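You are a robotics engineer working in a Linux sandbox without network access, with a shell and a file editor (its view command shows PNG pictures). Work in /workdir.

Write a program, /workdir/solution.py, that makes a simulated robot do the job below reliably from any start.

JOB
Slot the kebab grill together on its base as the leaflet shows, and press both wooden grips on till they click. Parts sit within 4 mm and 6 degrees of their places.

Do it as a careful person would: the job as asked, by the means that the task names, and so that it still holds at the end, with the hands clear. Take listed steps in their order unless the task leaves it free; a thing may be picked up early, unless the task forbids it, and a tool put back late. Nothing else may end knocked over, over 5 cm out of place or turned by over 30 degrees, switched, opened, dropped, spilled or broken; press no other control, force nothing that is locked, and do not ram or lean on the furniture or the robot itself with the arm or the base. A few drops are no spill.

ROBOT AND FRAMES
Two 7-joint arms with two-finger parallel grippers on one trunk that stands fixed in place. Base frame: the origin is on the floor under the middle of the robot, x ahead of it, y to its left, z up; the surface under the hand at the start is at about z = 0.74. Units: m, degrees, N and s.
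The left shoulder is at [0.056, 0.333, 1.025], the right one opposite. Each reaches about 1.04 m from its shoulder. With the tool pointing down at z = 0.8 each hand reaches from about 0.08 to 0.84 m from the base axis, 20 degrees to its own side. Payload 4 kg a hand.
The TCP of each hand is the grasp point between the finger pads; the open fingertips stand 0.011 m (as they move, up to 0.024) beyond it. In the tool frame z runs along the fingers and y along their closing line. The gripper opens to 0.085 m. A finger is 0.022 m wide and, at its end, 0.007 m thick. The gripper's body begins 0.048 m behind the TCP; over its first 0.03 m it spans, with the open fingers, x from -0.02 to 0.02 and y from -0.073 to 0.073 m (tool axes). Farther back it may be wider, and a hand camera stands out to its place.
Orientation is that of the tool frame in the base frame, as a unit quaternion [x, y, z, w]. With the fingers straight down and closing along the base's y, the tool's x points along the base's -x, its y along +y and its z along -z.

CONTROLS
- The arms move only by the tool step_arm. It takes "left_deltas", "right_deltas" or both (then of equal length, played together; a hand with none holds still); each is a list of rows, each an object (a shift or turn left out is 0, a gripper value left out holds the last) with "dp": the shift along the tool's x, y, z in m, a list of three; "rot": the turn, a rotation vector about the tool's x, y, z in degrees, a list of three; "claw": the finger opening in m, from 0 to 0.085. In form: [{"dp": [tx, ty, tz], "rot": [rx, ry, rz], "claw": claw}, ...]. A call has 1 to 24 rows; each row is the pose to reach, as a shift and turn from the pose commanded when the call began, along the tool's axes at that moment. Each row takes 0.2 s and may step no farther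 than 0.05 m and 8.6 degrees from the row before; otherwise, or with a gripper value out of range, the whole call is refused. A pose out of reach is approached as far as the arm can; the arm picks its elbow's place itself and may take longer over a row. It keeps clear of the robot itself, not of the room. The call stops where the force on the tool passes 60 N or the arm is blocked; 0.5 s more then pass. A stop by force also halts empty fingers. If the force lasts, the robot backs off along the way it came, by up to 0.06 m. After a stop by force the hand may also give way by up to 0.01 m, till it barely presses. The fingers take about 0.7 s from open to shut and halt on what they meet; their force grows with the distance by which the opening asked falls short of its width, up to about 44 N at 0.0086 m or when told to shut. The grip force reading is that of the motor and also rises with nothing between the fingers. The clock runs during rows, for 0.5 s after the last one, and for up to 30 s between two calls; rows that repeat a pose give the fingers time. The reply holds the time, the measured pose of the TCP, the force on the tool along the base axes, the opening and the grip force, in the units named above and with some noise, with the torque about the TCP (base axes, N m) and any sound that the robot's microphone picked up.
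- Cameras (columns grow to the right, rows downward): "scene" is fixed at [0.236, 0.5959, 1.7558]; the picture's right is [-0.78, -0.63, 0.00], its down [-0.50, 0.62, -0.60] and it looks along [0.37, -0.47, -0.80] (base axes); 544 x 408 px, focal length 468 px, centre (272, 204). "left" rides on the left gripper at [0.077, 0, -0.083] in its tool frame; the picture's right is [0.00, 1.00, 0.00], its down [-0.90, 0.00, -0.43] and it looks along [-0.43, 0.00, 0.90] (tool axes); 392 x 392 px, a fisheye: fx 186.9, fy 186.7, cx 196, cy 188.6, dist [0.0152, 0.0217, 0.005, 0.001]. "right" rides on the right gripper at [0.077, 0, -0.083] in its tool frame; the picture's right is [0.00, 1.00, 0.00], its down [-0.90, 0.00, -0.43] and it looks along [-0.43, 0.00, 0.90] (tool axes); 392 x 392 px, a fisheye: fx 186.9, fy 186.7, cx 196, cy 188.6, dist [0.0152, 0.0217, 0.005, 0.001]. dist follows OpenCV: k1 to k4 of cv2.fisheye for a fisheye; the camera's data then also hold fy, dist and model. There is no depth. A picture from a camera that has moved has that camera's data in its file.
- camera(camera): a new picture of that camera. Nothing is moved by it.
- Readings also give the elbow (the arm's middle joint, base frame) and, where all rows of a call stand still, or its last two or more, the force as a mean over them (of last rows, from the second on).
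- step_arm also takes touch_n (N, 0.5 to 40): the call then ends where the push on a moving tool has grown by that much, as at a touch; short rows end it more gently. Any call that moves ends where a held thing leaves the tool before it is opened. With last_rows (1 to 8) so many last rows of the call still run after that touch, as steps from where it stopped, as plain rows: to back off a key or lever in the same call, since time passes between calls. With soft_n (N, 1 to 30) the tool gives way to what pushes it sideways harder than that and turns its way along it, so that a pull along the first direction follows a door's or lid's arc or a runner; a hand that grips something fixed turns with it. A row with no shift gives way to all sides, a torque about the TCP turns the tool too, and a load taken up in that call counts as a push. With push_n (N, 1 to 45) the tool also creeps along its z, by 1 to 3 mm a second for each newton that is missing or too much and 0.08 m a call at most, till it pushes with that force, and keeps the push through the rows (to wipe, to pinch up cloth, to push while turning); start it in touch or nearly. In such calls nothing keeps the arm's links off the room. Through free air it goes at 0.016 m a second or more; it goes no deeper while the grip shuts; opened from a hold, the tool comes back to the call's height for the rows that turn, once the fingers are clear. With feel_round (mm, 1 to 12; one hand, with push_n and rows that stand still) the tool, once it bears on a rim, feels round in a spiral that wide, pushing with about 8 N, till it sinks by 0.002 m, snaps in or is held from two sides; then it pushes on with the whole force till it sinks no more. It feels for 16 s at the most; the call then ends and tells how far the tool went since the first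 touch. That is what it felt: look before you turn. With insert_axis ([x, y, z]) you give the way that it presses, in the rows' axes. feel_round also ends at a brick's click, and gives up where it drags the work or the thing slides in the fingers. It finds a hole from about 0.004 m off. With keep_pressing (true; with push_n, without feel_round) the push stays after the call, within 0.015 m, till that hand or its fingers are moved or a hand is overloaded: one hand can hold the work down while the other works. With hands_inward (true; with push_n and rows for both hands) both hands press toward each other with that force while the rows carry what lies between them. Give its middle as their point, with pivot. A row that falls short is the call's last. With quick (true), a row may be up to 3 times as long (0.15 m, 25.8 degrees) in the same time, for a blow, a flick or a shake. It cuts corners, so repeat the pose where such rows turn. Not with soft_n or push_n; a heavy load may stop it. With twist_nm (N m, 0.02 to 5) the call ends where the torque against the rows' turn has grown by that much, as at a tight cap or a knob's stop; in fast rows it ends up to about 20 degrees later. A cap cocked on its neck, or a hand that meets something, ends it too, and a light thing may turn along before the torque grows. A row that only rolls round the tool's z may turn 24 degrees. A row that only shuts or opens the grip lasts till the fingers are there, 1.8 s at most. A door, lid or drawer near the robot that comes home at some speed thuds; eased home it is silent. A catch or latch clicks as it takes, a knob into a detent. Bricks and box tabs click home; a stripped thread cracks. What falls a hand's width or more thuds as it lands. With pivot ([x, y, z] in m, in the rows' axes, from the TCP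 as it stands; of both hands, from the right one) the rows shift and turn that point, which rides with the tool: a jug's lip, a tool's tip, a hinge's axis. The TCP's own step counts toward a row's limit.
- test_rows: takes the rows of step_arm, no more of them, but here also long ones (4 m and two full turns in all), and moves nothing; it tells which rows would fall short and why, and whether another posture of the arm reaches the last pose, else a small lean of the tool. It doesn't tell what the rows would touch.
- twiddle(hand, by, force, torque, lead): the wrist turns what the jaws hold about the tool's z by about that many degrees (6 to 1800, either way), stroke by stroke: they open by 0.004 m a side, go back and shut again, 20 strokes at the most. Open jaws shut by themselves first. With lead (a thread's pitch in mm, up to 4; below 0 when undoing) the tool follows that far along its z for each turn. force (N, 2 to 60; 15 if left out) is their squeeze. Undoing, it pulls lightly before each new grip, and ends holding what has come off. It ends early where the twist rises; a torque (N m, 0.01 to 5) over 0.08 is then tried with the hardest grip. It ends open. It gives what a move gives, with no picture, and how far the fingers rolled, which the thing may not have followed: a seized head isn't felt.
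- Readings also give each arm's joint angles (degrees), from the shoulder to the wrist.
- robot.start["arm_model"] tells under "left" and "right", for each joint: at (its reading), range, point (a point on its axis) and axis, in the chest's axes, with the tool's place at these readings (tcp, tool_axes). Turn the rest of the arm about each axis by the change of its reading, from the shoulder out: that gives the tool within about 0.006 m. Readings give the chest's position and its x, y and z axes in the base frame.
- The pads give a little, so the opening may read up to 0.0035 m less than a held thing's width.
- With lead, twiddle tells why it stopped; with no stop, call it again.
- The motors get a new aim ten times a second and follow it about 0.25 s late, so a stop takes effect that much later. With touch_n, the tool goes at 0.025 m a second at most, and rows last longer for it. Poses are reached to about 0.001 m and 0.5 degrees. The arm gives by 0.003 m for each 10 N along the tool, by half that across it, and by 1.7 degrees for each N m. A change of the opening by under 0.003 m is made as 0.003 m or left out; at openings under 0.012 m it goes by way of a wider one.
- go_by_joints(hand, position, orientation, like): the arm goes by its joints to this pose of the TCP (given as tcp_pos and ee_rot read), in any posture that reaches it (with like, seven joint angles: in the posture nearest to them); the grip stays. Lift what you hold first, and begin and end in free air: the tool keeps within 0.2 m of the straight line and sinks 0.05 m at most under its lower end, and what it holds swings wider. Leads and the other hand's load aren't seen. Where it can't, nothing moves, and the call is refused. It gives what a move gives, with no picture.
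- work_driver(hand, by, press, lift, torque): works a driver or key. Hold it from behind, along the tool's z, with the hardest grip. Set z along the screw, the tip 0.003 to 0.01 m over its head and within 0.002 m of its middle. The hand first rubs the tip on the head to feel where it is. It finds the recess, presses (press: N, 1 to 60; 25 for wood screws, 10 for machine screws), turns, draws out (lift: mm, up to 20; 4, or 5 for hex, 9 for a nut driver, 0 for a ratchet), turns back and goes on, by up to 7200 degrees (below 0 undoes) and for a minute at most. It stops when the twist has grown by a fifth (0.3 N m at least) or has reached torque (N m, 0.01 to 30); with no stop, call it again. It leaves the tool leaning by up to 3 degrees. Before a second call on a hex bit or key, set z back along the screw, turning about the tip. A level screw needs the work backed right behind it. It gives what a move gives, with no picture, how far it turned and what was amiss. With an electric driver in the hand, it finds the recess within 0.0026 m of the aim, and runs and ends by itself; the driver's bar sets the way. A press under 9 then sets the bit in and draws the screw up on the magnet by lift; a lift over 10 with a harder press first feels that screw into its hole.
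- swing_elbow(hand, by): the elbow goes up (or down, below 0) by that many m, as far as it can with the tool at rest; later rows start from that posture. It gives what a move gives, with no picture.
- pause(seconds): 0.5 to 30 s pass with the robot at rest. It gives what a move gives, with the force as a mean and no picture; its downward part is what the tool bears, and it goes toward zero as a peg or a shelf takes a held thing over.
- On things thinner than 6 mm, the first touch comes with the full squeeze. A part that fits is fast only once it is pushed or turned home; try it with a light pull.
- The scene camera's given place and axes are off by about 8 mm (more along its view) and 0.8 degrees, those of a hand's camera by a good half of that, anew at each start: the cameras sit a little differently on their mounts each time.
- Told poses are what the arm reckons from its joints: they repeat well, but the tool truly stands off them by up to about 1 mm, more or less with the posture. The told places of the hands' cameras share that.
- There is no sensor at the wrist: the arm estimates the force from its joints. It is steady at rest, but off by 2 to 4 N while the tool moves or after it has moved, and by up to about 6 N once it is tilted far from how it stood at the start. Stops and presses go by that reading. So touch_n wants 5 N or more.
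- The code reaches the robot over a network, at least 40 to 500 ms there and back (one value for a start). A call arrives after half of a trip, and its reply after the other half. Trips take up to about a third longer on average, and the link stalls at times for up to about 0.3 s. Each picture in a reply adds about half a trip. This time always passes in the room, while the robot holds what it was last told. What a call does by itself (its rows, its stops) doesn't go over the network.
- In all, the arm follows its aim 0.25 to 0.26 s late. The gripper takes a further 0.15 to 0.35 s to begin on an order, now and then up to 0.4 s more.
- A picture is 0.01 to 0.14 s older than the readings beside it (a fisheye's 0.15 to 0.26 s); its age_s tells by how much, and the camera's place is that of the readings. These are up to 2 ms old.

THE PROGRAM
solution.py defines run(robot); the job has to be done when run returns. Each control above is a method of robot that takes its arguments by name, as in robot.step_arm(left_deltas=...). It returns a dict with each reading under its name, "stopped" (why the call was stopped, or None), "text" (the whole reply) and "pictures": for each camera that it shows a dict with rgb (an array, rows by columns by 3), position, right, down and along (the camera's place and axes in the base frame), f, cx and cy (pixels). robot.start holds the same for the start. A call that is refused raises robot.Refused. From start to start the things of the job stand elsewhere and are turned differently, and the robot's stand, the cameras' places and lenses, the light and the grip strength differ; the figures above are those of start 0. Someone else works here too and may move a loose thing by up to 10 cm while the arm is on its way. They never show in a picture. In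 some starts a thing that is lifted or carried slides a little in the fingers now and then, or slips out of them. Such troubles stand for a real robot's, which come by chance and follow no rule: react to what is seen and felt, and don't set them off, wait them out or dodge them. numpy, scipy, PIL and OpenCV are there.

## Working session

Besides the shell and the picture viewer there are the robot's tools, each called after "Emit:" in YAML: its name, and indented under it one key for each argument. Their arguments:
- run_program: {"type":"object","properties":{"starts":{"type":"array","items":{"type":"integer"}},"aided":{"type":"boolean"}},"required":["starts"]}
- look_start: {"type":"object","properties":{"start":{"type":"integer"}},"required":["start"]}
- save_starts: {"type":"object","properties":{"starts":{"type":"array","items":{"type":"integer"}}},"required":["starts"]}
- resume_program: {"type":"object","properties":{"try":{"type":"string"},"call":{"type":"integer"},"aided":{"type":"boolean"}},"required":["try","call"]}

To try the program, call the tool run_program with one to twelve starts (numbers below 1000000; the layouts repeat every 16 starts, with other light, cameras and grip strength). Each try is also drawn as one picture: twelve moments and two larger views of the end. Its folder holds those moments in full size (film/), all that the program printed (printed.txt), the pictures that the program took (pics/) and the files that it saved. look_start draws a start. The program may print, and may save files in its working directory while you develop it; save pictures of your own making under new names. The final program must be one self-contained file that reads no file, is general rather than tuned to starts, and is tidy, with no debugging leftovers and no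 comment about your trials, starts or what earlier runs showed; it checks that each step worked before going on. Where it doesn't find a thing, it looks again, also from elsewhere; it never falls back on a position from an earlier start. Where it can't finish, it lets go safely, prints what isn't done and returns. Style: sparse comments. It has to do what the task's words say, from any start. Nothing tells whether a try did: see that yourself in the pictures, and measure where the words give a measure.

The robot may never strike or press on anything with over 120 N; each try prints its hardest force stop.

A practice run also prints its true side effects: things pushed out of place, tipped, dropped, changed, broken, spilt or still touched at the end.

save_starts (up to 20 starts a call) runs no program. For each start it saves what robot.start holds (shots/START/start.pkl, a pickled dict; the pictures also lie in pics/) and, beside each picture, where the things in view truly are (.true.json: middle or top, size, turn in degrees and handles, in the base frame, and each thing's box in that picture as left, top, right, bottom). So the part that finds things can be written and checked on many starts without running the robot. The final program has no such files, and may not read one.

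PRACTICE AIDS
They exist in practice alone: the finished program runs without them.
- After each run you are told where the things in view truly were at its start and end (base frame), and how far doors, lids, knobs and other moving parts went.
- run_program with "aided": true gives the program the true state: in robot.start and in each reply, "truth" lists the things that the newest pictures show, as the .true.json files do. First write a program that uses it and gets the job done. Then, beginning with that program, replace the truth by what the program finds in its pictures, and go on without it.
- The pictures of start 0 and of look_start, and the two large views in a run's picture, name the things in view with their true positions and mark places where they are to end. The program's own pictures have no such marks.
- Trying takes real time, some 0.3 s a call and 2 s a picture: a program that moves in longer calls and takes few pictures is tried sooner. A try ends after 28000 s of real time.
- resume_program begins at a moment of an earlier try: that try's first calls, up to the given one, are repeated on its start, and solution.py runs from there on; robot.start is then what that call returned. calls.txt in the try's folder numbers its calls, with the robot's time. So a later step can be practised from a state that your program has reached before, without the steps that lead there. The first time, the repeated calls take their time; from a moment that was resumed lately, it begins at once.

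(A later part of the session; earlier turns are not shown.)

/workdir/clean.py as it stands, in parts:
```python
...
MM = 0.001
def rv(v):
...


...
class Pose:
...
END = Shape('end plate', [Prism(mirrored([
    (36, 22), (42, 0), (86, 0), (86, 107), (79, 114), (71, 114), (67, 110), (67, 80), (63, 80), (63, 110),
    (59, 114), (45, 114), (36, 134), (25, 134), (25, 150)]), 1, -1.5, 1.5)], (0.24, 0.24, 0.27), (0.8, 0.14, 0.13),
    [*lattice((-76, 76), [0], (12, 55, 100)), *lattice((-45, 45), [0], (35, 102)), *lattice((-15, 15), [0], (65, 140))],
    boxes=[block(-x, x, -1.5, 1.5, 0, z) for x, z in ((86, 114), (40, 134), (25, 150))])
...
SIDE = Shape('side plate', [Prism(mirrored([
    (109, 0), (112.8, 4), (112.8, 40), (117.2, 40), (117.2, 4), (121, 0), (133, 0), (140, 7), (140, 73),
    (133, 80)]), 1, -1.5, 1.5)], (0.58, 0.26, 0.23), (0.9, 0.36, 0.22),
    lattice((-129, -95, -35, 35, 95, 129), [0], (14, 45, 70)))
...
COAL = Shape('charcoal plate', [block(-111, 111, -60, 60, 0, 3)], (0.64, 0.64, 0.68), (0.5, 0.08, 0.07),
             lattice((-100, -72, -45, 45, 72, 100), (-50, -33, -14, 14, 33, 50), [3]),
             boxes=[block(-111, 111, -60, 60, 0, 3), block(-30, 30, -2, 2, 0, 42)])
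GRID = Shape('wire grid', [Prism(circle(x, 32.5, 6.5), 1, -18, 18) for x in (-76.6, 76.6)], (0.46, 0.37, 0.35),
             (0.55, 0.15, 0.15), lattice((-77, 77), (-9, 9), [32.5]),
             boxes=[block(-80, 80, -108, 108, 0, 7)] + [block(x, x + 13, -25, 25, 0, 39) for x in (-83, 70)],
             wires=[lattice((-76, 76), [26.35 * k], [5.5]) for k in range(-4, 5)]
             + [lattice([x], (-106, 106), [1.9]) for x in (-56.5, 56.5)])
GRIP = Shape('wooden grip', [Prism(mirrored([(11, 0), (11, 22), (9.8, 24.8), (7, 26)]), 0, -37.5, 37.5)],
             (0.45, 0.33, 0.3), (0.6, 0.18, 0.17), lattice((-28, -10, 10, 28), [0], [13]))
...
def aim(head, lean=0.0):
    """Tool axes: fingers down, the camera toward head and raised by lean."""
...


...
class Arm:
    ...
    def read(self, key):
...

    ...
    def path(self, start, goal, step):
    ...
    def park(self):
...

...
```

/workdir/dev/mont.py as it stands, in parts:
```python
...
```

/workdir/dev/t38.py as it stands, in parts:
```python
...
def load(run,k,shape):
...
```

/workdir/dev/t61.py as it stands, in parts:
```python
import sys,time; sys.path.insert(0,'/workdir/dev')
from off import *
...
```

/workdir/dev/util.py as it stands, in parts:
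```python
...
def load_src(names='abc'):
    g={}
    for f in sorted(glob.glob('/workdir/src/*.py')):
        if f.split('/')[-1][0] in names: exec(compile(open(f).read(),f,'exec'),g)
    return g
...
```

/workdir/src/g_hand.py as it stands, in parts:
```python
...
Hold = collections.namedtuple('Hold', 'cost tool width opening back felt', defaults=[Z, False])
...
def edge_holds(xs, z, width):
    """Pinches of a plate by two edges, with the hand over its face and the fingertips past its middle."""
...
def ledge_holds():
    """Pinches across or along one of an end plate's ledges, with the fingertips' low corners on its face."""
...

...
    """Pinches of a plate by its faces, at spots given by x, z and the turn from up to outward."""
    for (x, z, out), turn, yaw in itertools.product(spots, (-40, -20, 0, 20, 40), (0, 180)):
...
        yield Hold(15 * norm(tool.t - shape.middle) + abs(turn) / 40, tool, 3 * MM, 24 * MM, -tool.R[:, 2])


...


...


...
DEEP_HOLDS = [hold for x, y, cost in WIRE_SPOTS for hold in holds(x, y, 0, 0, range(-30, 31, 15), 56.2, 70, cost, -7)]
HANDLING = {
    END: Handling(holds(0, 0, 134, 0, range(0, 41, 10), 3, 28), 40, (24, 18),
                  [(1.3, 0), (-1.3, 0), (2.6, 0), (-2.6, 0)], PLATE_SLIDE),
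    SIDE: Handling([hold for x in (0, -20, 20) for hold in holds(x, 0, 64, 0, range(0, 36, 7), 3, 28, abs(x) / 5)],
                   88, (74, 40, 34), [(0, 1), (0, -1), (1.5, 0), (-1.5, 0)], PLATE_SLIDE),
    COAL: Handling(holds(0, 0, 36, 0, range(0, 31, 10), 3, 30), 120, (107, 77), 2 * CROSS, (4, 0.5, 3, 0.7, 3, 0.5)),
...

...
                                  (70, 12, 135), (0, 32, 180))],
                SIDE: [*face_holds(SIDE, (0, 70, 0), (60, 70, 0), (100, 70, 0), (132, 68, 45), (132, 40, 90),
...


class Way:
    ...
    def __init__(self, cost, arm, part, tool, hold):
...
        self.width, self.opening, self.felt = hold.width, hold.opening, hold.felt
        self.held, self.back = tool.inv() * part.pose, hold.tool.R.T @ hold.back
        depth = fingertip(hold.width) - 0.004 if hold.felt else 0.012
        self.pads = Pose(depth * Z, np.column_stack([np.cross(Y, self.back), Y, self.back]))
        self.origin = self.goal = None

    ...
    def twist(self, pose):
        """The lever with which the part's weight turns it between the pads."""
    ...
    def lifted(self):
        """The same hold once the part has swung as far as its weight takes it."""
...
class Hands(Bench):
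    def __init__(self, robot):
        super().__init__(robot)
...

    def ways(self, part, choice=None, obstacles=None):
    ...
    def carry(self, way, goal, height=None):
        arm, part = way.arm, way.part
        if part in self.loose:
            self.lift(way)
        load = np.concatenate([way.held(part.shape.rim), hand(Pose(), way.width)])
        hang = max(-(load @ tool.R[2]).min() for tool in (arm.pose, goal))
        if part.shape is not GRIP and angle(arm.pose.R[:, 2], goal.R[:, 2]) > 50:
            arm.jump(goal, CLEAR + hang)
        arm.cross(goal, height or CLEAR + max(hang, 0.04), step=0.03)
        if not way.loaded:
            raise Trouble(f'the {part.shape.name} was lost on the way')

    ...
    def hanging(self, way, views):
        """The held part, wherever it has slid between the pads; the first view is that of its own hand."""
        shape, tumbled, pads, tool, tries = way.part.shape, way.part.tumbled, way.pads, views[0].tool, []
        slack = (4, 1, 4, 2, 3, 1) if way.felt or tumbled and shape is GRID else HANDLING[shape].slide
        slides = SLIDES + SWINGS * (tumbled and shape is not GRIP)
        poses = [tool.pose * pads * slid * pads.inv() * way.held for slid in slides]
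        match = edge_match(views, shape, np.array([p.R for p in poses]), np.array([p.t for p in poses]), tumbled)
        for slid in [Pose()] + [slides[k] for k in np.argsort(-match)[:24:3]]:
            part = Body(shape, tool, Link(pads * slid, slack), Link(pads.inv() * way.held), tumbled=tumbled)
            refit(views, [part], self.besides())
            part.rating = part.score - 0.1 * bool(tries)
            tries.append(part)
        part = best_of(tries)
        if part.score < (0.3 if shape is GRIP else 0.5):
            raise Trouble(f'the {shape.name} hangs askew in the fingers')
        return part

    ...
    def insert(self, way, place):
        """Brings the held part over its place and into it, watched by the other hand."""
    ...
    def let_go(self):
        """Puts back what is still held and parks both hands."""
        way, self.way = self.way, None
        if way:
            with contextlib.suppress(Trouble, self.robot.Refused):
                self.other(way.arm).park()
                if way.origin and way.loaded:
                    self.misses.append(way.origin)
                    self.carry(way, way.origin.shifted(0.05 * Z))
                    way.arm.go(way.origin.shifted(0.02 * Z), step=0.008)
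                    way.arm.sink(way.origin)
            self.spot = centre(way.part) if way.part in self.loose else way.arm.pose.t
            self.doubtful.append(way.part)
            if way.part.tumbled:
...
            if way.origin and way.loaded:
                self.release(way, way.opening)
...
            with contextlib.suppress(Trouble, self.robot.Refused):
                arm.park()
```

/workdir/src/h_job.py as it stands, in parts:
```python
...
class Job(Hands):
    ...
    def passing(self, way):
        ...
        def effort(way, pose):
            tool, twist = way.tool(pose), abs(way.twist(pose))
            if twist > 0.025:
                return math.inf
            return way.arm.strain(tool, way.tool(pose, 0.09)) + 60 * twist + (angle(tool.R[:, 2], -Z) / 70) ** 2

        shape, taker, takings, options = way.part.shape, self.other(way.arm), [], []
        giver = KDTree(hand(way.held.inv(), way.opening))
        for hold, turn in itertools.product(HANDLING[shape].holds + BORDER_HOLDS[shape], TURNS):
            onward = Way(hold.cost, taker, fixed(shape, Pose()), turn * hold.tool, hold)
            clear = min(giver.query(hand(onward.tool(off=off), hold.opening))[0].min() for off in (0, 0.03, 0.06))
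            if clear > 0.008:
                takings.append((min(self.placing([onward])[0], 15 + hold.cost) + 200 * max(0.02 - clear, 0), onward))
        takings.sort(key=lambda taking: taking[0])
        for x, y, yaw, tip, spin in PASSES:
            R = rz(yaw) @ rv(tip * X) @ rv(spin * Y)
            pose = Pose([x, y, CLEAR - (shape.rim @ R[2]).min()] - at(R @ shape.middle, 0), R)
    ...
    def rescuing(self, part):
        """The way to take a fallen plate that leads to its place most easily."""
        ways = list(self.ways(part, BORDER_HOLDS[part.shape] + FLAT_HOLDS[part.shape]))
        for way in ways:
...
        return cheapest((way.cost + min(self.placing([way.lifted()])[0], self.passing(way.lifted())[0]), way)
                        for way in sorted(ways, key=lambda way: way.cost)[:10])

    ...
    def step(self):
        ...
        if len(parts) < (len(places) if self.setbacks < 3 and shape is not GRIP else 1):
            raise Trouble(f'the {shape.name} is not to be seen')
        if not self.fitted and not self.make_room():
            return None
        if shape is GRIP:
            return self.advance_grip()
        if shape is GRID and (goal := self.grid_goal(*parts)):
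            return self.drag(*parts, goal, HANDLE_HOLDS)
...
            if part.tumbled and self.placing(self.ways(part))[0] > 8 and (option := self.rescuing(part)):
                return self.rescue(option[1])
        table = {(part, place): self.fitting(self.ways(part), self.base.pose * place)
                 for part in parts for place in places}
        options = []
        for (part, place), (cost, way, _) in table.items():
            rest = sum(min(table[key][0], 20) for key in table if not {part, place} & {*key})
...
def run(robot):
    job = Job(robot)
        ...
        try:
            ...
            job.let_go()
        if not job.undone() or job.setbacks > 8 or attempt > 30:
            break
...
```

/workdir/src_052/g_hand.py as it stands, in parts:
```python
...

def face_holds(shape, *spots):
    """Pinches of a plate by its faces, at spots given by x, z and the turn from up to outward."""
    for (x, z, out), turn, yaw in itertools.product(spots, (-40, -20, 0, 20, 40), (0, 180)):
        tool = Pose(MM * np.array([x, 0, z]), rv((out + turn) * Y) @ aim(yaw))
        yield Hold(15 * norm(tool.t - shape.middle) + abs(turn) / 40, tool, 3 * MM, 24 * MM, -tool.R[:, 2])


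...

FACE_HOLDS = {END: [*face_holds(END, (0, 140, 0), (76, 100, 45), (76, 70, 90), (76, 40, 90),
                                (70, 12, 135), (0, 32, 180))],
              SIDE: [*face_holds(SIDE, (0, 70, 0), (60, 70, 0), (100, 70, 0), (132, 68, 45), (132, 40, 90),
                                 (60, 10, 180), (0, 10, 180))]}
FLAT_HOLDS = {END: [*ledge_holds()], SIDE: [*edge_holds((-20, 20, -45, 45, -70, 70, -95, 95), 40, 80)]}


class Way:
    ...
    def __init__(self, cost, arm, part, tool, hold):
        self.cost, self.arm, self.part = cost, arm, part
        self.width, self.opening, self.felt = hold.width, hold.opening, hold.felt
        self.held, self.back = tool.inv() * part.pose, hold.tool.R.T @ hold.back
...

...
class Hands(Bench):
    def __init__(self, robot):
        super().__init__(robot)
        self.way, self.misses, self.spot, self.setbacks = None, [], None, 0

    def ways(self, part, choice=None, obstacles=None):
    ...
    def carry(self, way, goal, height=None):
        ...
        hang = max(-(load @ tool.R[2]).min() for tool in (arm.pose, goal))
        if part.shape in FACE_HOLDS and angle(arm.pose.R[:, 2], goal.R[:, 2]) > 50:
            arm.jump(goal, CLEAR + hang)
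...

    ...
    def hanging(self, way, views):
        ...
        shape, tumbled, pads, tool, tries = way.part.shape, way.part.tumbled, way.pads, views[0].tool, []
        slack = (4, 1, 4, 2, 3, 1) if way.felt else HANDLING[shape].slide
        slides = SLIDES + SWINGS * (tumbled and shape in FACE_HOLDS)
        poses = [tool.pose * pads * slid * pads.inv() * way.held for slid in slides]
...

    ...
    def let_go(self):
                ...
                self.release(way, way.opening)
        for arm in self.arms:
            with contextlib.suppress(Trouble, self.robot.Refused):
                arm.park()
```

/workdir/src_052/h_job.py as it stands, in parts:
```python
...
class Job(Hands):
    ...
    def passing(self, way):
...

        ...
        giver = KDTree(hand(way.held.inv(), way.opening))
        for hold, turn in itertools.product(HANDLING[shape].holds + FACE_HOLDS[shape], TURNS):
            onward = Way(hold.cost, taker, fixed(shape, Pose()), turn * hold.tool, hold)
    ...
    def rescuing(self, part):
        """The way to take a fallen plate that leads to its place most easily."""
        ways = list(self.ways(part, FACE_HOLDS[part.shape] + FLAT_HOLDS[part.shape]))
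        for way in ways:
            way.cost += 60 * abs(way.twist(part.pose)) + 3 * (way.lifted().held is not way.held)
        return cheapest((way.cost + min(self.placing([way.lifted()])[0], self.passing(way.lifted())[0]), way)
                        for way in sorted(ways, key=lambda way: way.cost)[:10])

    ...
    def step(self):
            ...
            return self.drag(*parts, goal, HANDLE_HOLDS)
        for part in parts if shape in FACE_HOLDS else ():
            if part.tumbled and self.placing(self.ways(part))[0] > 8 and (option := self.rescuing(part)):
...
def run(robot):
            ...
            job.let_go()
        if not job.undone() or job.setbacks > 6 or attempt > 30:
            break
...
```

```bash
cd /workdir; export OMP_NUM_THREADS=1; cp -r src src_052; cat dev/ed.py; cat > v/e.py <<'EOF'
import sys; sys.path.insert(0,'/workdir/dev')
def sub(f,a,b):
    p='/workdir/src/'+f; s=open(p).read(); assert s.count(a)==1,(a,s.count(a)); open(p,'w').write(s.replace(a,b))
G,H='g_hand.py','h_job.py'
sub(G,'''def face_holds(shape, *spots):
    """Pinches of a plate by its faces, at spots given by x, z and the turn from up to outward."""
    for (x, z, out), turn, yaw in itertools.product(spots, (-40, -20, 0, 20, 40), (0, 180)):
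        tool = Pose(MM * np.array([x, 0, z]), rv((out + turn) * Y) @ aim(yaw))
        yield Hold(15 * norm(tool.t - shape.middle) + abs(turn) / 40, tool, 3 * MM, 24 * MM, -tool.R[:, 2])
''','''def face_holds(shape, *spots, frame=Pose()):
    """Pinches of a plate by its faces, at spots given by x, z and the turn from up to outward."""
    for (x, z, out), turn, yaw in itertools.product(spots, (-40, -20, 0, 20, 40), (0, 180)):
        tool = frame * Pose(MM * np.array([x, 0, z]), rv((out + turn) * Y) @ aim(yaw))
        yield Hold(15 * norm(tool.t - shape.middle) + abs(turn) / 40, tool, 3 * MM, 24 * MM, -tool.R[:, 2])


def handle_holds():
    """Pinches across a handle of the grid, from above round to the side."""
    for out, yaw, lean in itertools.product((0, 30, 60, 90), (-90, 90), (-40, -20, 0, 20, 40)):
        tool = Pose([0.0766, 0, 0.0325], rv(out * Y) @ aim(yaw, lean)) * Pose(-0.011 * Z)
        yield Hold(1 + abs(lean) / 40, tool, 13 * MM, 28 * MM, -tool.R[:, 2])


def from_below(hold):
    """The same pinch of the grid's wires from their other side."""
    return hold._replace(tool=Pose(0.011 * Z, rv(180 * X)) * hold.tool, back=-Z)
''')
sub(G,'''FACE_HOLDS = {END: [*face_holds(END, (0, 140, 0), (76, 100, 45), (76, 70, 90), (76, 40, 90),
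                                (70, 12, 135), (0, 32, 180))],
              SIDE: [*face_holds(SIDE, (0, 70, 0), (60, 70, 0), (100, 70, 0), (132, 68, 45), (132, 40, 90),
                                 (60, 10, 180), (0, 10, 180))]}
FLAT_HOLDS = {END: [*ledge_holds()], SIDE: [*edge_holds((-20, 20, -45, 45, -70, 70, -95, 95), 40, 80)]}
''','''# Further holds for a part that has fallen: with the hand beside its border, and over its face.
BORDER_HOLDS = {END: [*face_holds(END, (0, 140, 0), (76, 100, 45), (76, 70, 90), (76, 40, 90),
                                  (70, 12, 135), (0, 32, 180))],
                SIDE: [*face_holds(SIDE, (0, 70, 0), (60, 70, 0), (100, 70, 0), (132, 68, 45), (132, 40, 90),
                                   (60, 10, 180), (0, 10, 180))],
                COAL: [*face_holds(COAL, (-101, 50, -45), (-60, 50, 0), (0, 55, 0), (60, 50, 0), (101, 50, 45),
                                   (101, 0, 90), frame=Pose(0.0015 * Z, rv(90 * X)))],
                GRID: [*handle_holds()]}
FLAT_HOLDS = {END: [*ledge_holds()], SIDE: [*edge_holds((-20, 20, -45, 45, -70, 70, -95, 95), 40, 80)],
              COAL: HANDLING[COAL].holds, GRID: [*DEEP_HOLDS, *map(from_below, DEEP_HOLDS)]}
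''')
sub(G,'''        self.cost, self.arm, self.part = cost, arm, part
''','''        self.cost, self.arm, self.part, self.pinch = cost, arm, part, hold.tool
''')
sub(G,'''        self.way, self.misses, self.spot, self.setbacks = None, [], None, 0
''','''        self.way, self.spot, self.setbacks = None, None, 0
        self.misses, self.failed = [], []  # tool poses that caught nothing; pinches that lost a fallen part
''')
sub(G,'if part.shape in FACE_HOLDS and angle','if part.shape is not GRIP and angle')
sub(G,'SWINGS * (tumbled and shape in FACE_HOLDS)','SWINGS * (tumbled and shape is not GRIP)')
sub(G,'if way.felt else HANDLING[shape].slide','if way.felt or tumbled and shape is GRID else HANDLING[shape].slide')
sub(G,'''            self.doubtful.append(way.part)
''','''            self.doubtful.append(way.part)
            if way.part.tumbled:
                self.failed.append(way.pinch)
''')
sub(G,'''        for arm in self.arms:
            with contextlib.suppress(Trouble, self.robot.Refused):
                arm.park()''','''        for arm in self.arms * 2:
            with contextlib.suppress(Trouble, self.robot.Refused):
                arm.park()''')
sub(H,'HANDLING[shape].holds + FACE_HOLDS[shape]','HANDLING[shape].holds + BORDER_HOLDS[shape]')
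sub(H,'''FACE_HOLDS[part.shape] + FLAT_HOLDS[part.shape]))
        for way in ways:
            way.cost += 60 * abs(way.twist(part.pose)) + 3 * (way.lifted().held is not way.held)
''','''BORDER_HOLDS[part.shape] + FLAT_HOLDS[part.shape]))
        for way in ways:
            swings = way.lifted().held is not way.held
            way.cost += 60 * abs(way.twist(part.pose)) + swings * (3 + 9 * way.felt) + 3 * self.failed.count(way.pinch)
''')
sub(H,'for part in parts if shape in FACE_HOLDS else ():','for part in parts:')
sub(H,'job.setbacks > 6 or attempt > 30','job.setbacks > 8 or attempt > 30')
EOF
python3 v/e.py && ./mk.sh && sed -i 's/FACE_HOLDS/BORDER_HOLDS/g' dev/t61.py dev/t23.py && (python3 dev/t61.py 052_start69 514 > v/a.txt 2>&1 &) ; python3 dev/t61.py 052_start65 688 | tail -1; sleep 15; cat v/a.txt
```

```text
def sub(p,*pairs):
    p='/workdir/'+p; s=open(p).read()
    for a,b in pairs:
        assert s.count(a)==1,(p,a,s.count(a))
        s=s.replace(a,b)
    open(p,'w').write(s)
def between(p,a,b,new):
    p='/workdir/'+p; s=open(p).read(); i=s.index(a); j=s.index(b,i) if b else len(s)
    open(p,'w').write(s[:i]+new+s[j:])
1871 clean.py
chosen (np.float64(20.144170420108214), 'left w80 c6.8 at [-20.  11.  40.] dir [ 0. -1. -0.] lean 2 twist -20 swing 0') 28s
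20
right w13 c1.0 at [88.  0. 33.] dir [-1. -0. -0.] lean 17 twist -1 swing 0
left w13 c1.0 at [88.  0. 33.] dir [-1. -0. -0.] lean 17 twist 1 swing 0
right w13 c1.2 at [88.  0. 33.] dir [-1. -0. -0.] lean 17 twist 1 swing 0
left w13 c1.4 at [88.  0. 33.] dir [-1. -0. -0.] lean 17 twist -1 swing 0
right w13 c1.5 at [87.  4. 32.] dir [-0.94 -0.34 -0.  ] lean 26 twist -1 swing 0
right w13 c1.5 at [87.  4. 32.] dir [-0.94 -0.34 -0.  ] lean 26 twist 1 swing 0
left w13 c1.5 at [87. -4. 32.] dir [-0.94  0.34 -0.  ] lean 25 twist -1 swing 0
left w13 c1.5 at [87. -4. 32.] dir [-0.94  0.34 -0.  ] lean 25 twist 1 swing 0
right w13 c2.0 at [85.  7. 33.] dir [-0.77 -0.64 -0.  ] lean 44 twist 0 swing 0
left w13 c2.0 at [85. -7. 33.] dir [-0.77  0.64 -0.  ] lean 42 twist -2 swing 0
left w13 c2.0 at [85. -7. 33.] dir [-0.77  0.64 -0.  ] lean 42 twist 2 swing 0
right w13 c2.2 at [85.  7. 33.] dir [-0.77 -0.64 -0.  ] lean 44 twist -0 swing 0
chosen (np.float64(7.71795583515511), 'left w13 c1.1 at [88.  0. 33.] dir [-1. -0. -0.] lean 17 twist 1 swing 0') 25s
```

```bash
cd /workdir; export OMP_NUM_THREADS=1; sed -i 's/(0, 55, 0), (60, 50, 0)/(0, 50, 0), (60, 50, 0)/' src/g_hand.py; sed -n 455,467p runs/052_start69/calls.txt | tr '\n' ';'; echo; sed -n 432,444p runs/052_start65/calls.txt | tr '\n' ';'; python3 dev/off.py 052_start69 "(0.58,0.068,85)" 6 "[0.6,0.05]" 4
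```

```text
455 768.2 s step_arm;456 773.4 s step_arm;457 774.8 s step_arm;458 779.4 s go_by_joints;459 780.6 s step_arm;460 781.9 s step_arm;461 784.6 s go_by_joints;462 785.9 s step_arm;463 787.4 s step_arm;464 788.7 s step_arm;465 790.0 s step_arm;466 790.3 s camera;467 791.8 s step_arm;
432 629.1 s step_arm;433 630.5 s step_arm;434 632.1 s step_arm;435 637.3 s step_arm;436 638.3 s step_arm;437 641.0 s go_by_joints;438 642.0 s step_arm;439 642.9 s step_arm;440 646.2 s go_by_joints;441 647.1 s step_arm;442 648.1 s step_arm;443 648.2 s camera;444 649.3 s step_arm;1871 clean.py
```

Emit:
resume_program:
  try: "052_start69"
  call: 460
  aided: true

```text
start 69: the program ran to its end; ended at 1598 s after 329 calls; force stops 0; side effects: none; picture: runs/053_start69/film.png
truly, at the start (base frame, m): grill base middle [0.58, 0.068, 0.758], turned 85.0 degrees; grill end plate middle [0.582, 0.39, 0.827], turned 0.0 degrees; grill end plate middle [0.646, 0.39, 0.827], turned 0.0 degrees; grill side plate middle [0.454, 0.39, 0.792], turned -90.0 degrees; grill side plate middle [0.518, 0.39, 0.792], turned -90.0 degrees; charcoal plate middle [0.434, -0.257, 0.761], turned -97.0 degrees; wire grid middle [0.673, -0.372, 0.759], turned 5.0 degrees; wooden grip middle [0.377, 0.199, 0.751], turned -132.0 degrees; wooden grip middle [0.43, 0.107, 0.751], turned -167.0 degrees; leaflet middle [0.912, -0.085, 0.873], turned -92.0 degrees
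truly, at the end (base frame, m): grill base middle [0.58, 0.068, 0.758], turned 85.0 degrees; grill end plate middle [0.591, 0.183, 0.827], turned -95.0 degrees; grill end plate middle [0.57, -0.046, 0.827], turned -95.0 degrees; grill side plate middle [0.644, 0.063, 0.832], turned -95.0 degrees; grill side plate middle [0.516, 0.074, 0.832], turned -95.0 degrees; charcoal plate middle [0.58, 0.069, 0.816], turned -95.0 degrees; wire grid middle [0.692, -0.01, 0.818], turned -88.0 degrees; wooden grip middle [0.377, 0.199, 0.751], turned -132.0 degrees; wooden grip middle [0.43, 0.107, 0.751], turned -167.0 degrees
Setback: the wire grid hangs askew in the fingers
Setback: the wire grid is not to be seen
Setback: the wire grid is not to be seen
Setback: the wire grid is not to be seen
```

```bash
cd /workdir; cut -c1-230 runs/053_start69/log.txt | grep -av "^ *[0-9.]* *\(end\|side\|char\|wood\|base\)" | head -50; ls runs/053_start69/pics | grep png | tr '\n' ' '; cat dev/mm.py; cat dev/pm.py
```

```text
 894.7  tour 0
 894.7  >review  
 894.7   track [0, 1, 2] base[0.58  0.068 0.758] y85 base 0.50/805 err [0.5 0.1 0.4] t0/0 play
 894.7   track [0, 1, 2] base[0.58  0.068 0.758] y85 base 0.51/807 err [ 0.5 -0.1  0.5] t0/0 play
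 894.7   track [0, 1, 2] side[0.45  0.395 0.792] y90 side 0.13/361 err [-65.5 321.  -40.2] t0/2
 894.7   track [0, 1, 2] side[0.513 0.391 0.793] y90 side 0.18/396 err [ -3.5 316.8 -39.3] t0/3
 894.7   track [0, 1, 2] end [0.648 0.402 0.827] y90 end  0.18/269 err [ 56.6 218.9  -0.1] t0/2
 894.7   track [0, 1, 2] end [0.584 0.398 0.827] y89 end  0.22/354 err [ -7.4 214.5   0.3] t0/1
 894.7   track [0, 1, 2] wire[ 0.673 -0.372  0.759] y95 wire 0.00/370 err [ -12.3 -360.3  -59.8] t73/0
 894.7   track [0, 1, 2] char[ 0.428 -0.267  0.762] y82 char 0.03/468 err [-151.8 -336.3  -54.4] t0/0
 894.7   track [0, 1, 2] wood[0.43  0.108 0.751] y103 wood 0.96/149 err [-0.1  0.7  0. ] t90/90
 894.7   track [0, 1, 2] wood[0.376 0.201 0.751] y138 wood 0.94/119 err [-1.1  1.9  0.1] t90/90
 894.7   track [0, 1, 2] base[0.581 0.068 0.758] y85 base 0.56/704 end  0.59/395 err [ 0.5 -0.   0.2] t0/0 play [ 0.9 -0.2 -0.1 -0.4 -0.   0. ]
 894.7   track [0, 1, 2] base[0.581 0.069 0.758] y85 base 0.65/597 end  0.60/391 end  0.60/499 err [0.5 0.6 0.1] t0/0 play [ 0.8 -0.1 -0.  -0.3 -0.   0. ] [ 0.5 -0.1  0.   0.3 -0.  -0.1]
 894.7   track [0, 1, 2] base[0.58  0.069 0.758] y85 base 0.79/452 end  0.66/342 end  0.66/425 side 0.68/602 err [0.1 0.8 0. ] t0/0 play [ 0.1 -0.2  0.1  0.2 -0.  -0.2] [-0.1  0.9 -0.3  0.   0.   0.1]
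 894.7   track [0, 1, 2] base[0.58  0.069 0.758] y85 base 0.87/383 end  0.69/303 end  0.70/394 side 0.69/603 side 0.72/540 err [ 0.1  0.8 -0. ] t0/0 play [-0.1  0.8 -0.2 -0.   0.   0.1] [-0.3 -0.2 -0.   0.4 -0.   0.1]
 894.7   track [0, 1, 2] base[0.58  0.069 0.758] y85 base 0.88/374 end  0.74/277 end  0.76/357 side 0.74/524 side 0.74/543 char 0.88/439 err [0.1 0.8 0.1] t0/0 play [-0.2 -0.2 -0.1  0.4 -0.   0.1] [ 0.6  0.7  0.4 -0.4  0.1 -0.1]
 894.7   track [0, 1, 2] base[0.58  0.069 0.758] y85 base 0.89/372 end  0.76/278 end  0.76/349 side 0.74/526 side 0.73/511 char 0.88/439 wire 0.08/698 err [0.1 0.9 0.2] t0/0 play [ 0.6  0.7  0.4 -0.4  0.1 -0.1] [-4.2 -0.5  0.1 -0.
 894.7    find wire grid None
 894.7   fallen wire grid ('wire[ 0.685 -0.011  0.819] y-179', '0.70', True, 'err [0.1 0.6 0.3] t73/73')
 894.7     wire[ 0.685 -0.011  0.819] y-179 0.70 err [0.1 0.6 0.3] t73/73
 894.7  >rescue left wire[ 0.685 -0.011  0.819] y-179 w13  lean17 c1.0
 935.2    track [8] wire[ 0.685 -0.011  0.82 ] y-180 wire 0.58/87 err [0.1 1.  0.8] t73/73
 935.2    track [8] wire[ 0.685 -0.011  0.82 ] y-180 wire 0.60/87 err [0. 1. 1.] t73/73
 942.8    track [9] wire[ 0.684 -0.01   0.819] y-178 wire 0.73/90 err [-0.9  1.5  0.3] t73/73
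 942.8    track [8, 9] wire[ 0.685 -0.011  0.819] y-179 wire 0.69/180 err [-0.3  1.2  0.3] t73/73
 952.6   <take none 1 gap 0.0281
 952.6  >rescue right wire[ 0.685 -0.011  0.819] y-179 w13  lean17 c1.0
 993.6    track [10] wire[ 0.685 -0.012  0.819] y-179 wire 0.72/83 err [ 0.4 -0.3  0.3] t73/73
 993.6    track [10] wire[ 0.685 -0.012  0.819] y-179 wire 0.76/84 err [ 0.3 -0.4  0.4] t73/73
 998.9    track [11] wire[ 0.685 -0.013  0.819] y180 wire 0.84/90 err [-0.4 -0.6  0. ] t73/73
 998.9    track [10, 11] wire[ 0.685 -0.013  0.819] y180 wire 0.78/170 err [-0.2 -0.5  0.1] t73/73
1008.4   <take none 2 gap 0.0281
1008.4  >rescue right wire[ 0.685 -0.013  0.819] y180 w13  lean26 c1.5
1055.0    track [12] wire[ 0.684 -0.012  0.821] y-179 wire 0.70/90 err [-1.3  0.   1.6] t73/73
1055.0    track [12] wire[ 0.683 -0.012  0.822] y-179 wire 0.67/91 err [-2.1 -0.4  3.1] t73/73
1059.5    track [13] wire[ 0.683 -0.015  0.822] y-179 wire 0.60/110 err [-2.2 -2.7  3. ] t73/73
1059.5    track [12, 13] wire[ 0.683 -0.013  0.821] y-179 wire 0.65/199 err [-1.6 -1.4  1.8] t73/73
1075.6   <take right wire[ 0.683 -0.013  0.821] y-179 w13  lean25 c1.5 gap 0.0136 force 31.1 span 0.589 [ 18.  44.  -6.  74. -13.  40. -98.]
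1075.6   >hand_over right wire[ 0.683 -0.013  0.821] y-179 w13  lean25 c1.5 left wire[ 0.48 -0.1   0.95] y-120 w56  lean0 c0.0
1108.7     TROUBLE in hanging the wire grid hangs askew in the fingers
1108.7    TROUBLE in hand_over the wire grid hangs askew in the fingers
1108.7   TROUBLE in rescue the wire grid hangs askew in the fingers
1108.7  SETBACK Trouble('the wire grid hangs askew in the fingers') [('grill base', [0.58, 0.068, 0.758], 85.0, 0), (' end plate', [0.591, 0.183, 0.827], -95.0, 0), (' end plate', [0.57, -0.046, 0.827], -95.0, 0), ('side plate', [
1108.7  >let_go
1271.3  tour 16
1271.3  >review  
1271.3   track [16, 17, 18] base[0.58  0.069 0.758] y85 base 0.96/464 end  0.69/256 end  0.79/336 side 0.75/544 side 0.89/598 char 0.91/464 err [0.2 0.9 0.2] t0/0 play [ 0.   0.7  0.3  0.5 -0.   0.1] [ 0.4  0.1 -0.3  0.4 -0.2  0.1
1271.3   track [16, 17, 18] base[0.451 0.081 0.759] y85 base 0.24/299 end  0.12/270 end  0.23/309 side 0.82/515 side 0.07/387 char 0.09/265 err [-128.9   12.5    0.7] t0/0 play [-0.4 -0.2  0.  -0.1 -0.  -0.1] [ 0.7 -3.8 -0.  -0.  
1271.3   track [16, 17, 18] base[0.58  0.069 0.758] y85 base 0.97/464 end  0.69/256 end  0.79/335 side 0.75/542 side 0.89/598 char 0.91/464 err [0.2 1.  0.2] t0/0 play [ 0.1  0.7  0.3  0.5 -0.   0.1] [ 0.5  0.1 -0.3  0.4 -0.1  0.1
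516_left.png 523_left.png 530_left.png 536_left.png 546_right.png 553_right.png 560_right.png 565_right.png 576_left.png 582_left.png 596_right.png 600_right.png 614_right.png 617_right.png 639_right.png 640_left.png 641_scene.png 666_left.png 674_left.png 681_left.png 688_left.png 698_right.png 706_right.png 710_right.png 717_right.png 721_scene.png 728_left.png 735_left.png 742_left.png 749_left.png 758_right.png 766_right.png 773_right.png 780_right.png 784_scene.png 791_left.png 795_left.png 802_left.png 809_left.png 819_right.png 827_right.png 834_right.png 841_right.png 845_scene.png 846_left.png 847_right.png 848_scene.png # montage over runs: mm.py "[('run',[idx]),...]" cols scale
import sys; sys.path.insert(0,'/workdir/dev')
from mont import *
ims=[]
for run,idx in eval(sys.argv[1]):
    S=pickle.load(open(f'/workdir/runs/{run}/shots.pkl','rb'))
    ims+=[(255*(S[i]['rgb'][:290,:,::-1]/255.)**0.65).astype(np.uint8) for i in idx]
cv2.imwrite('/workdir/v/m.png',montage(ims,int(sys.argv[2]),float(sys.argv[3])))
# montage of a run's pics: pm.py RUN "names" cols scale
import sys,cv2,numpy as np
run=sys.argv[1]; names=sys.argv[2].split(); cols=int(sys.argv[3]); sc=float(sys.argv[4])
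import glob
ims=[]
for n in names:
    f=glob.glob(f'/workdir/runs/{run}/pics/{int(n):03d}_*.png')[0]
    im=(255*(cv2.imread(f)[:300]/255.)**0.65).astype(np.uint8); im=cv2.resize(im,None,fx=sc,fy=sc,interpolation=cv2.INTER_CUBIC)
    cv2.putText(im,f.split('/')[-1][:-4],(4,16),0,0.55,(0,255,255),2); ims.append(im)
while len(ims)%cols: ims.append(ims[0]*0)
cv2.imwrite('/workdir/v/m.png',np.vstack([np.hstack(ims[i:i+cols]) for i in range(0,len(ims),cols)]))
```

```bash
cd /workdir; python3 dev/pm.py 053_start69 "582 600 617 639 640 641" 3 1.3; sed -n 75,220p src/c_sight.py; grep -a "fallen\|SETBACK" runs/053_start69/log.txt | cut -c1-120; python3 - <<'EOF'
import pickle
S=pickle.load(open('/workdir/runs/053_start69/shots.pkl','rb'))
for k in (14,15,16): print(k,[(t['centre'],t['yaw'],t['tilt']) for t in S[k]['truth'] if t['name']=='wire grid'],S[k]['state']['right_finger_gap'],S[k]['state']['right_ft_force'],S[k]['state']['right_ft_torque'])
EOF
```

```text
    def pose(self):
        return frames(self.chain)[-1]

    def project(self, points):
        fx, fy, cx, cy, k = self.lens
        q = self.pose.inv()(points)
        r = np.hypot(q[..., 0], q[..., 1]) + 1e-12
        a = np.arctan2(r, q[..., 2])
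        b = np.minimum(a, 1.4) ** 2
        scale = a * (1 + b * (k[0] + b * (k[1] + b * (k[2] + b * k[3])))) / r
        return np.stack([fx * q[..., 0] * scale + cx, fy * q[..., 1] * scale + cy], -1)

    def cover(self, mask, points, value):
        points = points[self.pose.inv()(points)[..., 2] > 0.005]
        if len(points) > 2:
            cv2.fillConvexPoly(mask, cv2.convexHull(self.project(points).astype(np.int32)), value)

    def unblocked(self, size, hands):
        mask = np.zeros(size, np.uint8)
        for n, (tool, gap) in enumerate(hands):
            for hull in hand_points(round(gap, 3))[:None if n else -1]:
                self.cover(mask, tool(hull), 1)
        rows, columns = np.indices(size)
        mask[np.hypot(columns - self.lens[2], rows - self.lens[3]) > 208] = 1
        mask[[0, -1]] = mask[:, [0, -1]] = 1
        return 1 - cv2.dilate(mask, np.ones((9, 9))).astype(np.float32)

    def shows(self, uv):
        return sample(self.clear, uv.reshape(1, -1, 2)).reshape(uv.shape[:-1]) > 0.99

    def table_colour(self):
        uv = self.project(lattice(np.arange(0.42, 0.85, 0.01), np.arange(-0.5, 0.5, 0.01), [TABLE]))
        colours = sample(self.image, uv[None])[0][self.shows(uv)]
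        if len(colours) < 50:
            colours = self.image[self.clear > 0]
        light = colours.sum(1)
        return np.median(colours[light > 0.8 * np.percentile(light, 85)], 0)

    def colour(self, body):
        """A tumbled body catches the light in its own way, so its colour is read off the picture."""
        if not body.tumbled:
            return body.shape.colour
        uv = self.project(body.pose(body.shape.spots))
        colours = sample(self.image, uv[None])[0]
        colours = colours[self.shows(uv) & (body.shape.likeness(hues(colours)) > 0.3)]
        return np.median(colours, 0) if len(colours) > 2 else body.shape.colour

    def hidden(self, points, bodies):
        out = np.zeros(len(points), bool)
        for body in bodies:
            back = body.pose.inv()
            eye, local = back(self.pose.t), back(points)
            for solid in body.shape.solids:
                out |= solid.blocks(eye, local)
        return out

    def outline(self, body, bodies):
        """Points on the body's visible outline (its own frame), their pixels, outward normals and wire widths."""
        pose = body.pose
        a, b, n1, n2 = body.shape.edges.transpose(1, 0, 2)
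        sight = a - pose.inv()(self.pose.t)
        rim, wire = ((sight * n1).sum(1) < 0) != ((sight * n2).sum(1) < 0), ~n1.any(1)
        pixels = np.minimum(norm(self.project(pose(a)) - self.project(pose(b)), axis=1), 400)
        count = np.diff(np.floor(np.cumsum(pixels * (rim / 3 + wire / 12))), prepend=0).astype(int)
        i = np.repeat(np.arange(len(a)), count)
        if not len(i):
            return [i] * 4
        part = (np.arange(len(i)) - (np.cumsum(count) - count)[i] + 1) / (count[i] + 1)
        points = a[i] + part[:, None] * (b - a)[i]
        uv = self.project(pose(points))
        along = self.project(pose(points + 1e-4 * (b - a)[i])) - uv
        normal = along[:, ::-1] * [1, -1] / (norm(along, axis=1, keepdims=True) + 1e-15)
        outward = self.project(pose(points + 1e-5 * (n1 + n2)[i])) - uv
        normal *= np.copysign(1, (outward * normal).sum(1))[:, None]
        width = wire[i] * WIRE * self.lens[0] / norm(pose(points) - self.pose.t, axis=1)
        keep = self.shows(uv) & ~self.hidden(pose(points), bodies)
        return points[keep], uv[keep], normal[keep], width[keep]

    def profile(self, uv, normal, offsets):
        line, across = uv[:, None] + offsets[..., None] * normal[:, None], (normal[:, ::-1] * [1, -1])[:, None]
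        return sum(sample(self.image, line + k * across) for k in (-1, 0, 1)) / 3

    def find_edges(self, uv, normal, reach, body):
        """Along each normal: offset, strength and full contrast of the step from the body to the background."""
        s = np.arange(-reach - 1, reach + 3.01, 0.25)
        profile, colour = self.profile(uv, normal, s), self.colour(body)
        contrast = profile[:, -3:].mean(1) - colour
        bleed = 0.25 * contrast.mean(1) / (contrast + 2 * colour).mean(1)  # light spreads into the dark side
        if body.tumbled and body.shape is SIDE:  # its hue tells it from its own shadow
            profile, contrast = (2 * (c - c.mean(-1, keepdims=True)) for c in (profile, contrast))
        size = norm(contrast, axis=1)
        step = ((profile[:, 6:] - profile[:, :-6]) * contrast[:, None]).sum(2) / (size[:, None] + 1e-6)
        offset, strength = nearest_peak(s[3:-3], step, reach)
        return offset + bleed, strength, size

    def find_wires(self, uv, normal, reach, width):
        """The same for thin lines, which may be lighter or darker than what lies on both sides."""
        s, width = np.arange(-reach - 1, reach + 1.01, 0.25), width[:, None]
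        left, right = (self.profile(uv, normal, s + k * (width / 2 + 1.5)) for k in (-1, 1))
        inside = [self.profile(uv, normal, s + k * width) - (left + right) / 2 for k in (-0.3, 0, 0.3)]
        ridge = norm(inside, axis=3).mean(0) - norm(left - right, axis=2) / 2
        return *nearest_peak(s, ridge, reach), np.ones(len(uv))


def fit(views, bodies, others=(), reaches=(6, 4, 2.5, 2)):
    """Moves all links of the views and bodies till the outlines lie on the pictures' edges."""
    links = [k for k in dict.fromkeys(k for o in (*views, *bodies) for k in o.chain) if k.sigma.any()]
    column = {k: slice(6 * i, 6 * i + 6) for i, k in enumerate(links)}
    for reach in reaches:
        matches = []
        for body in bodies:
            body.seen = body.matched = 0
            for view in views:
                points, uv, normal, width = view.outline(body, [*bodies, *others])
                if len(points):
                    found = view.find_edges(uv, normal, reach, body)
                    if width.any():
                        found = np.where(width > 0, view.find_wires(uv, normal, reach, width), found)
                    offset, strength, contrast = found
                    ok = (strength > 0.045) & (contrast > 0.15)
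                    body.seen += (contrast > 0.15).sum()
                    body.matched += (ok & (abs(offset) < 1)).sum()
                    matches.append((view, body, points[ok], (uv + offset[:, None] * normal)[ok], normal[ok],
                                    np.minimum(strength[ok] / 0.2, 1)))
        for _ in range(3):
            H, g = np.eye(6 * len(links)), np.concatenate([k.x for k in links])
            for view, body, points, target, normal, weight in matches:
                P = body.pose(points)
                uv = view.project(P)
                error = ((uv - target) * normal).sum(1)
                slope = ((view.project(P + 1e-5 * np.eye(3)[:, None]) - uv) * normal).sum(2).T / 1e-5
                J = np.zeros((len(P), len(g)))
                for sign, chain in ((1, body.chain), (-1, view.chain)):
                    for link, frame in zip(chain, frames(chain)):
                        if link in column:
                            turn = np.radians(np.cross(P - frame.t, slope))
                            J[:, column[link]] += sign * np.hstack([slope @ frame.R, turn @ frame.R]) * link.sigma
                w = weight / (1 + (error / max(reach / 5, 0.4)) ** 2) / 0.6 ** 2
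                H += J.T @ (J * w[:, None])
                g += J.T @ (w * error)
            step = np.linalg.solve(H, g)
            for link in links:
                link.set(link.x - step[column[link]])


 894.7   fallen wire grid ('wire[ 0.685 -0.011  0.819] y-179', '0.70', True, 'err [0.1 0.6 0.3] t73/73')
1108.7  SETBACK Trouble('the wire grid hangs askew in the fingers') [('grill base', [0.58, 0.068, 0.758], 85.0, 0), (' e
1271.3   fallen wire grid None
1271.3  SETBACK Trouble('the wire grid is not to be seen') [('grill base', [0.58, 0.068, 0.758], 85.0, 0), (' end plate'
1419.6   fallen wire grid None
1419.6  SETBACK Trouble('the wire grid is not to be seen') [('grill base', [0.58, 0.068, 0.758], 85.0, 0), (' end plate'
1565.5   fallen wire grid None
1565.5  SETBACK Trouble('the wire grid is not to be seen') [('grill base', [0.58, 0.068, 0.758], 85.0, 0), (' end plate'
14 [([0.478, -0.093, 0.957], -31.0, 5)] 0.0136 [1.3, 0.9, -1.5] [-0.31, 0.11, -0.14]
15 [([0.478, -0.093, 0.957], -31.0, 5)] 0.0136 [1.3, 0.9, -1.5] [-0.31, 0.11, -0.14]
16 [([0.692, -0.01, 0.818], -88.0, 68)] 0.0281 [0.2, 0.1, -0.7] [0.08, 0.15, -0.1]Traceback (most recent call last):
  File "/workdir/dev/pm.py", line 11, in <module>
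    cv2.imwrite('/workdir/v/m.png',np.vstack([np.hstack(ims[i:i+cols]) for i in range(0,len(ims),cols)]))
                                   ~~~~~~~~~^^^^^^^^^^^^^^^^^^^^^^^^^^^^^^^^^^^^^^^^^^^^^^^^^^^^^^^^^^^^
    return _nx.concatenate(arrs, 0, dtype=dtype, casting=casting)
           ~~~~~~~~~~~~~~~^^^^^^^^^^^^^^^^^^^^^^^^^^^^^^^^^^^^^^^
ValueError: all the input array dimensions except for the concatenation axis must match exactly, but along dimension 1, the array at index 0 has size 1530 and the array at index 1 has size 1727
```

View /workdir/v/m.png

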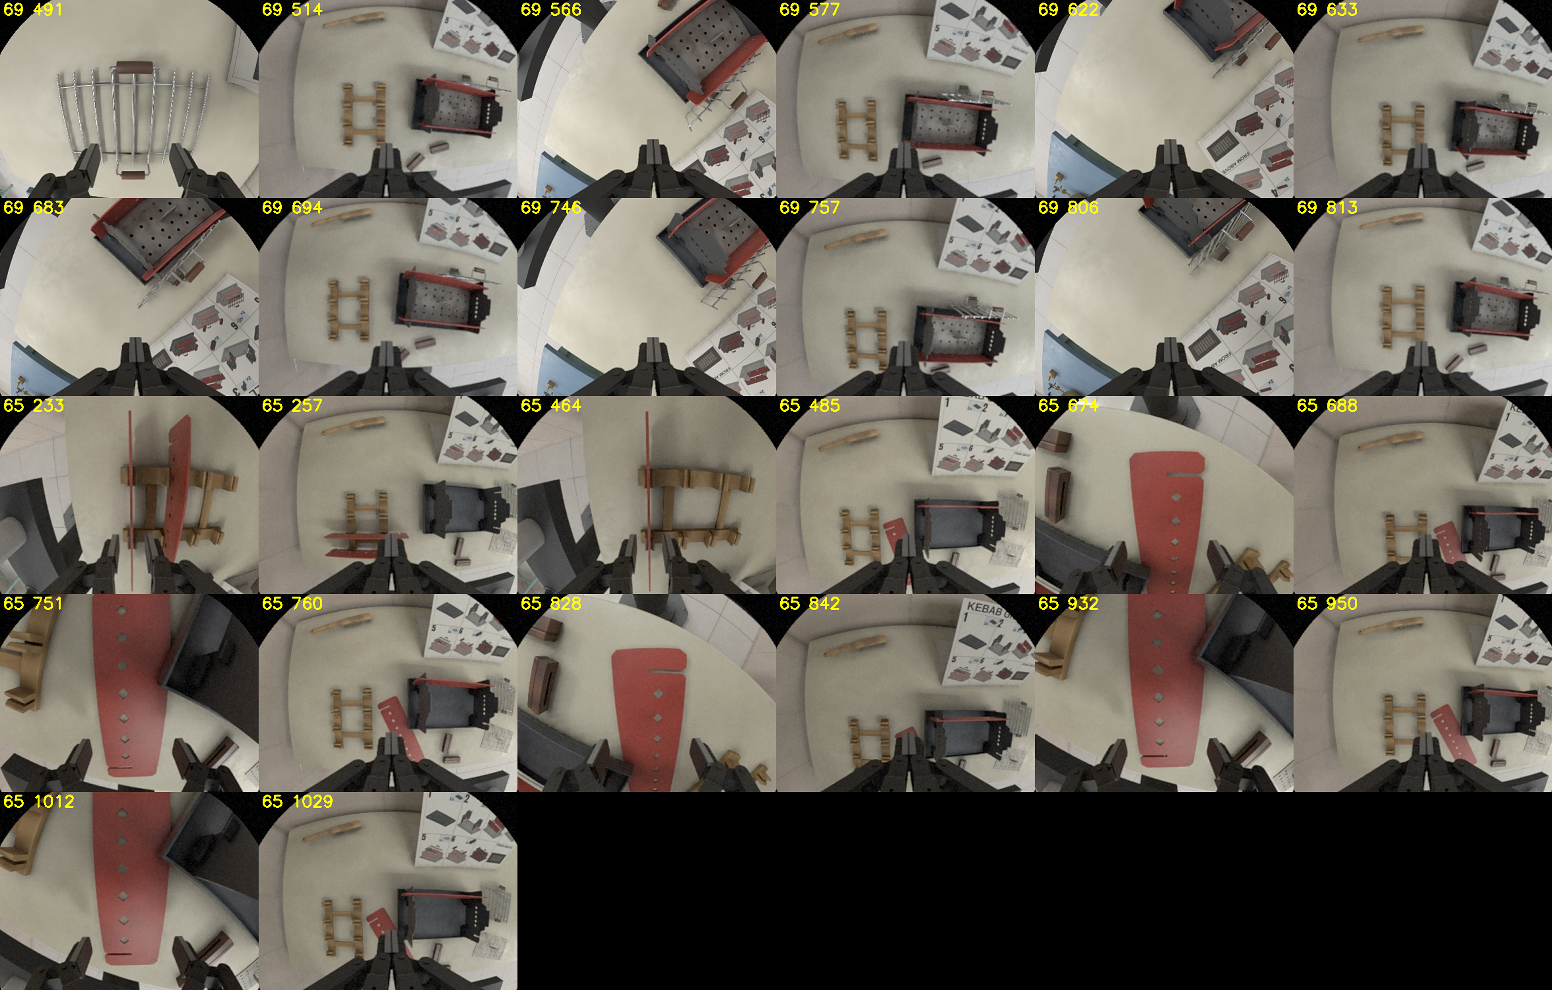

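```bash
cd /workdir; python3 dev/pm.py 053_start69 "582 600 617 639 640 698" 3 1.3; awk '$2>940 && $2<1010' runs/053_start69/calls.txt | tr '\n' ';' | sed 's/ s step_arm//g'; grep -a "\* " runs/053_start69/log.txt | cut -c1-250 | head
```

```text
527 940.3;528 941.6;529 942.8;530 943.2 s camera;531 944.9;532 946.1;533 947.4;534 948.6;535 951.2;536 952.6;537 981.3;538 985.7 s go_by_joints;539 986.9;540 988.1;541 992.2 s go_by_joints;542 993.6;543 994.0 s camera;544 996.3;545 997.6;546 998.9;547 999.2 s camera;548 1000.7;549 1001.9;550 1003.2;551 1004.5;552 1007.1;553 1008.4;
```

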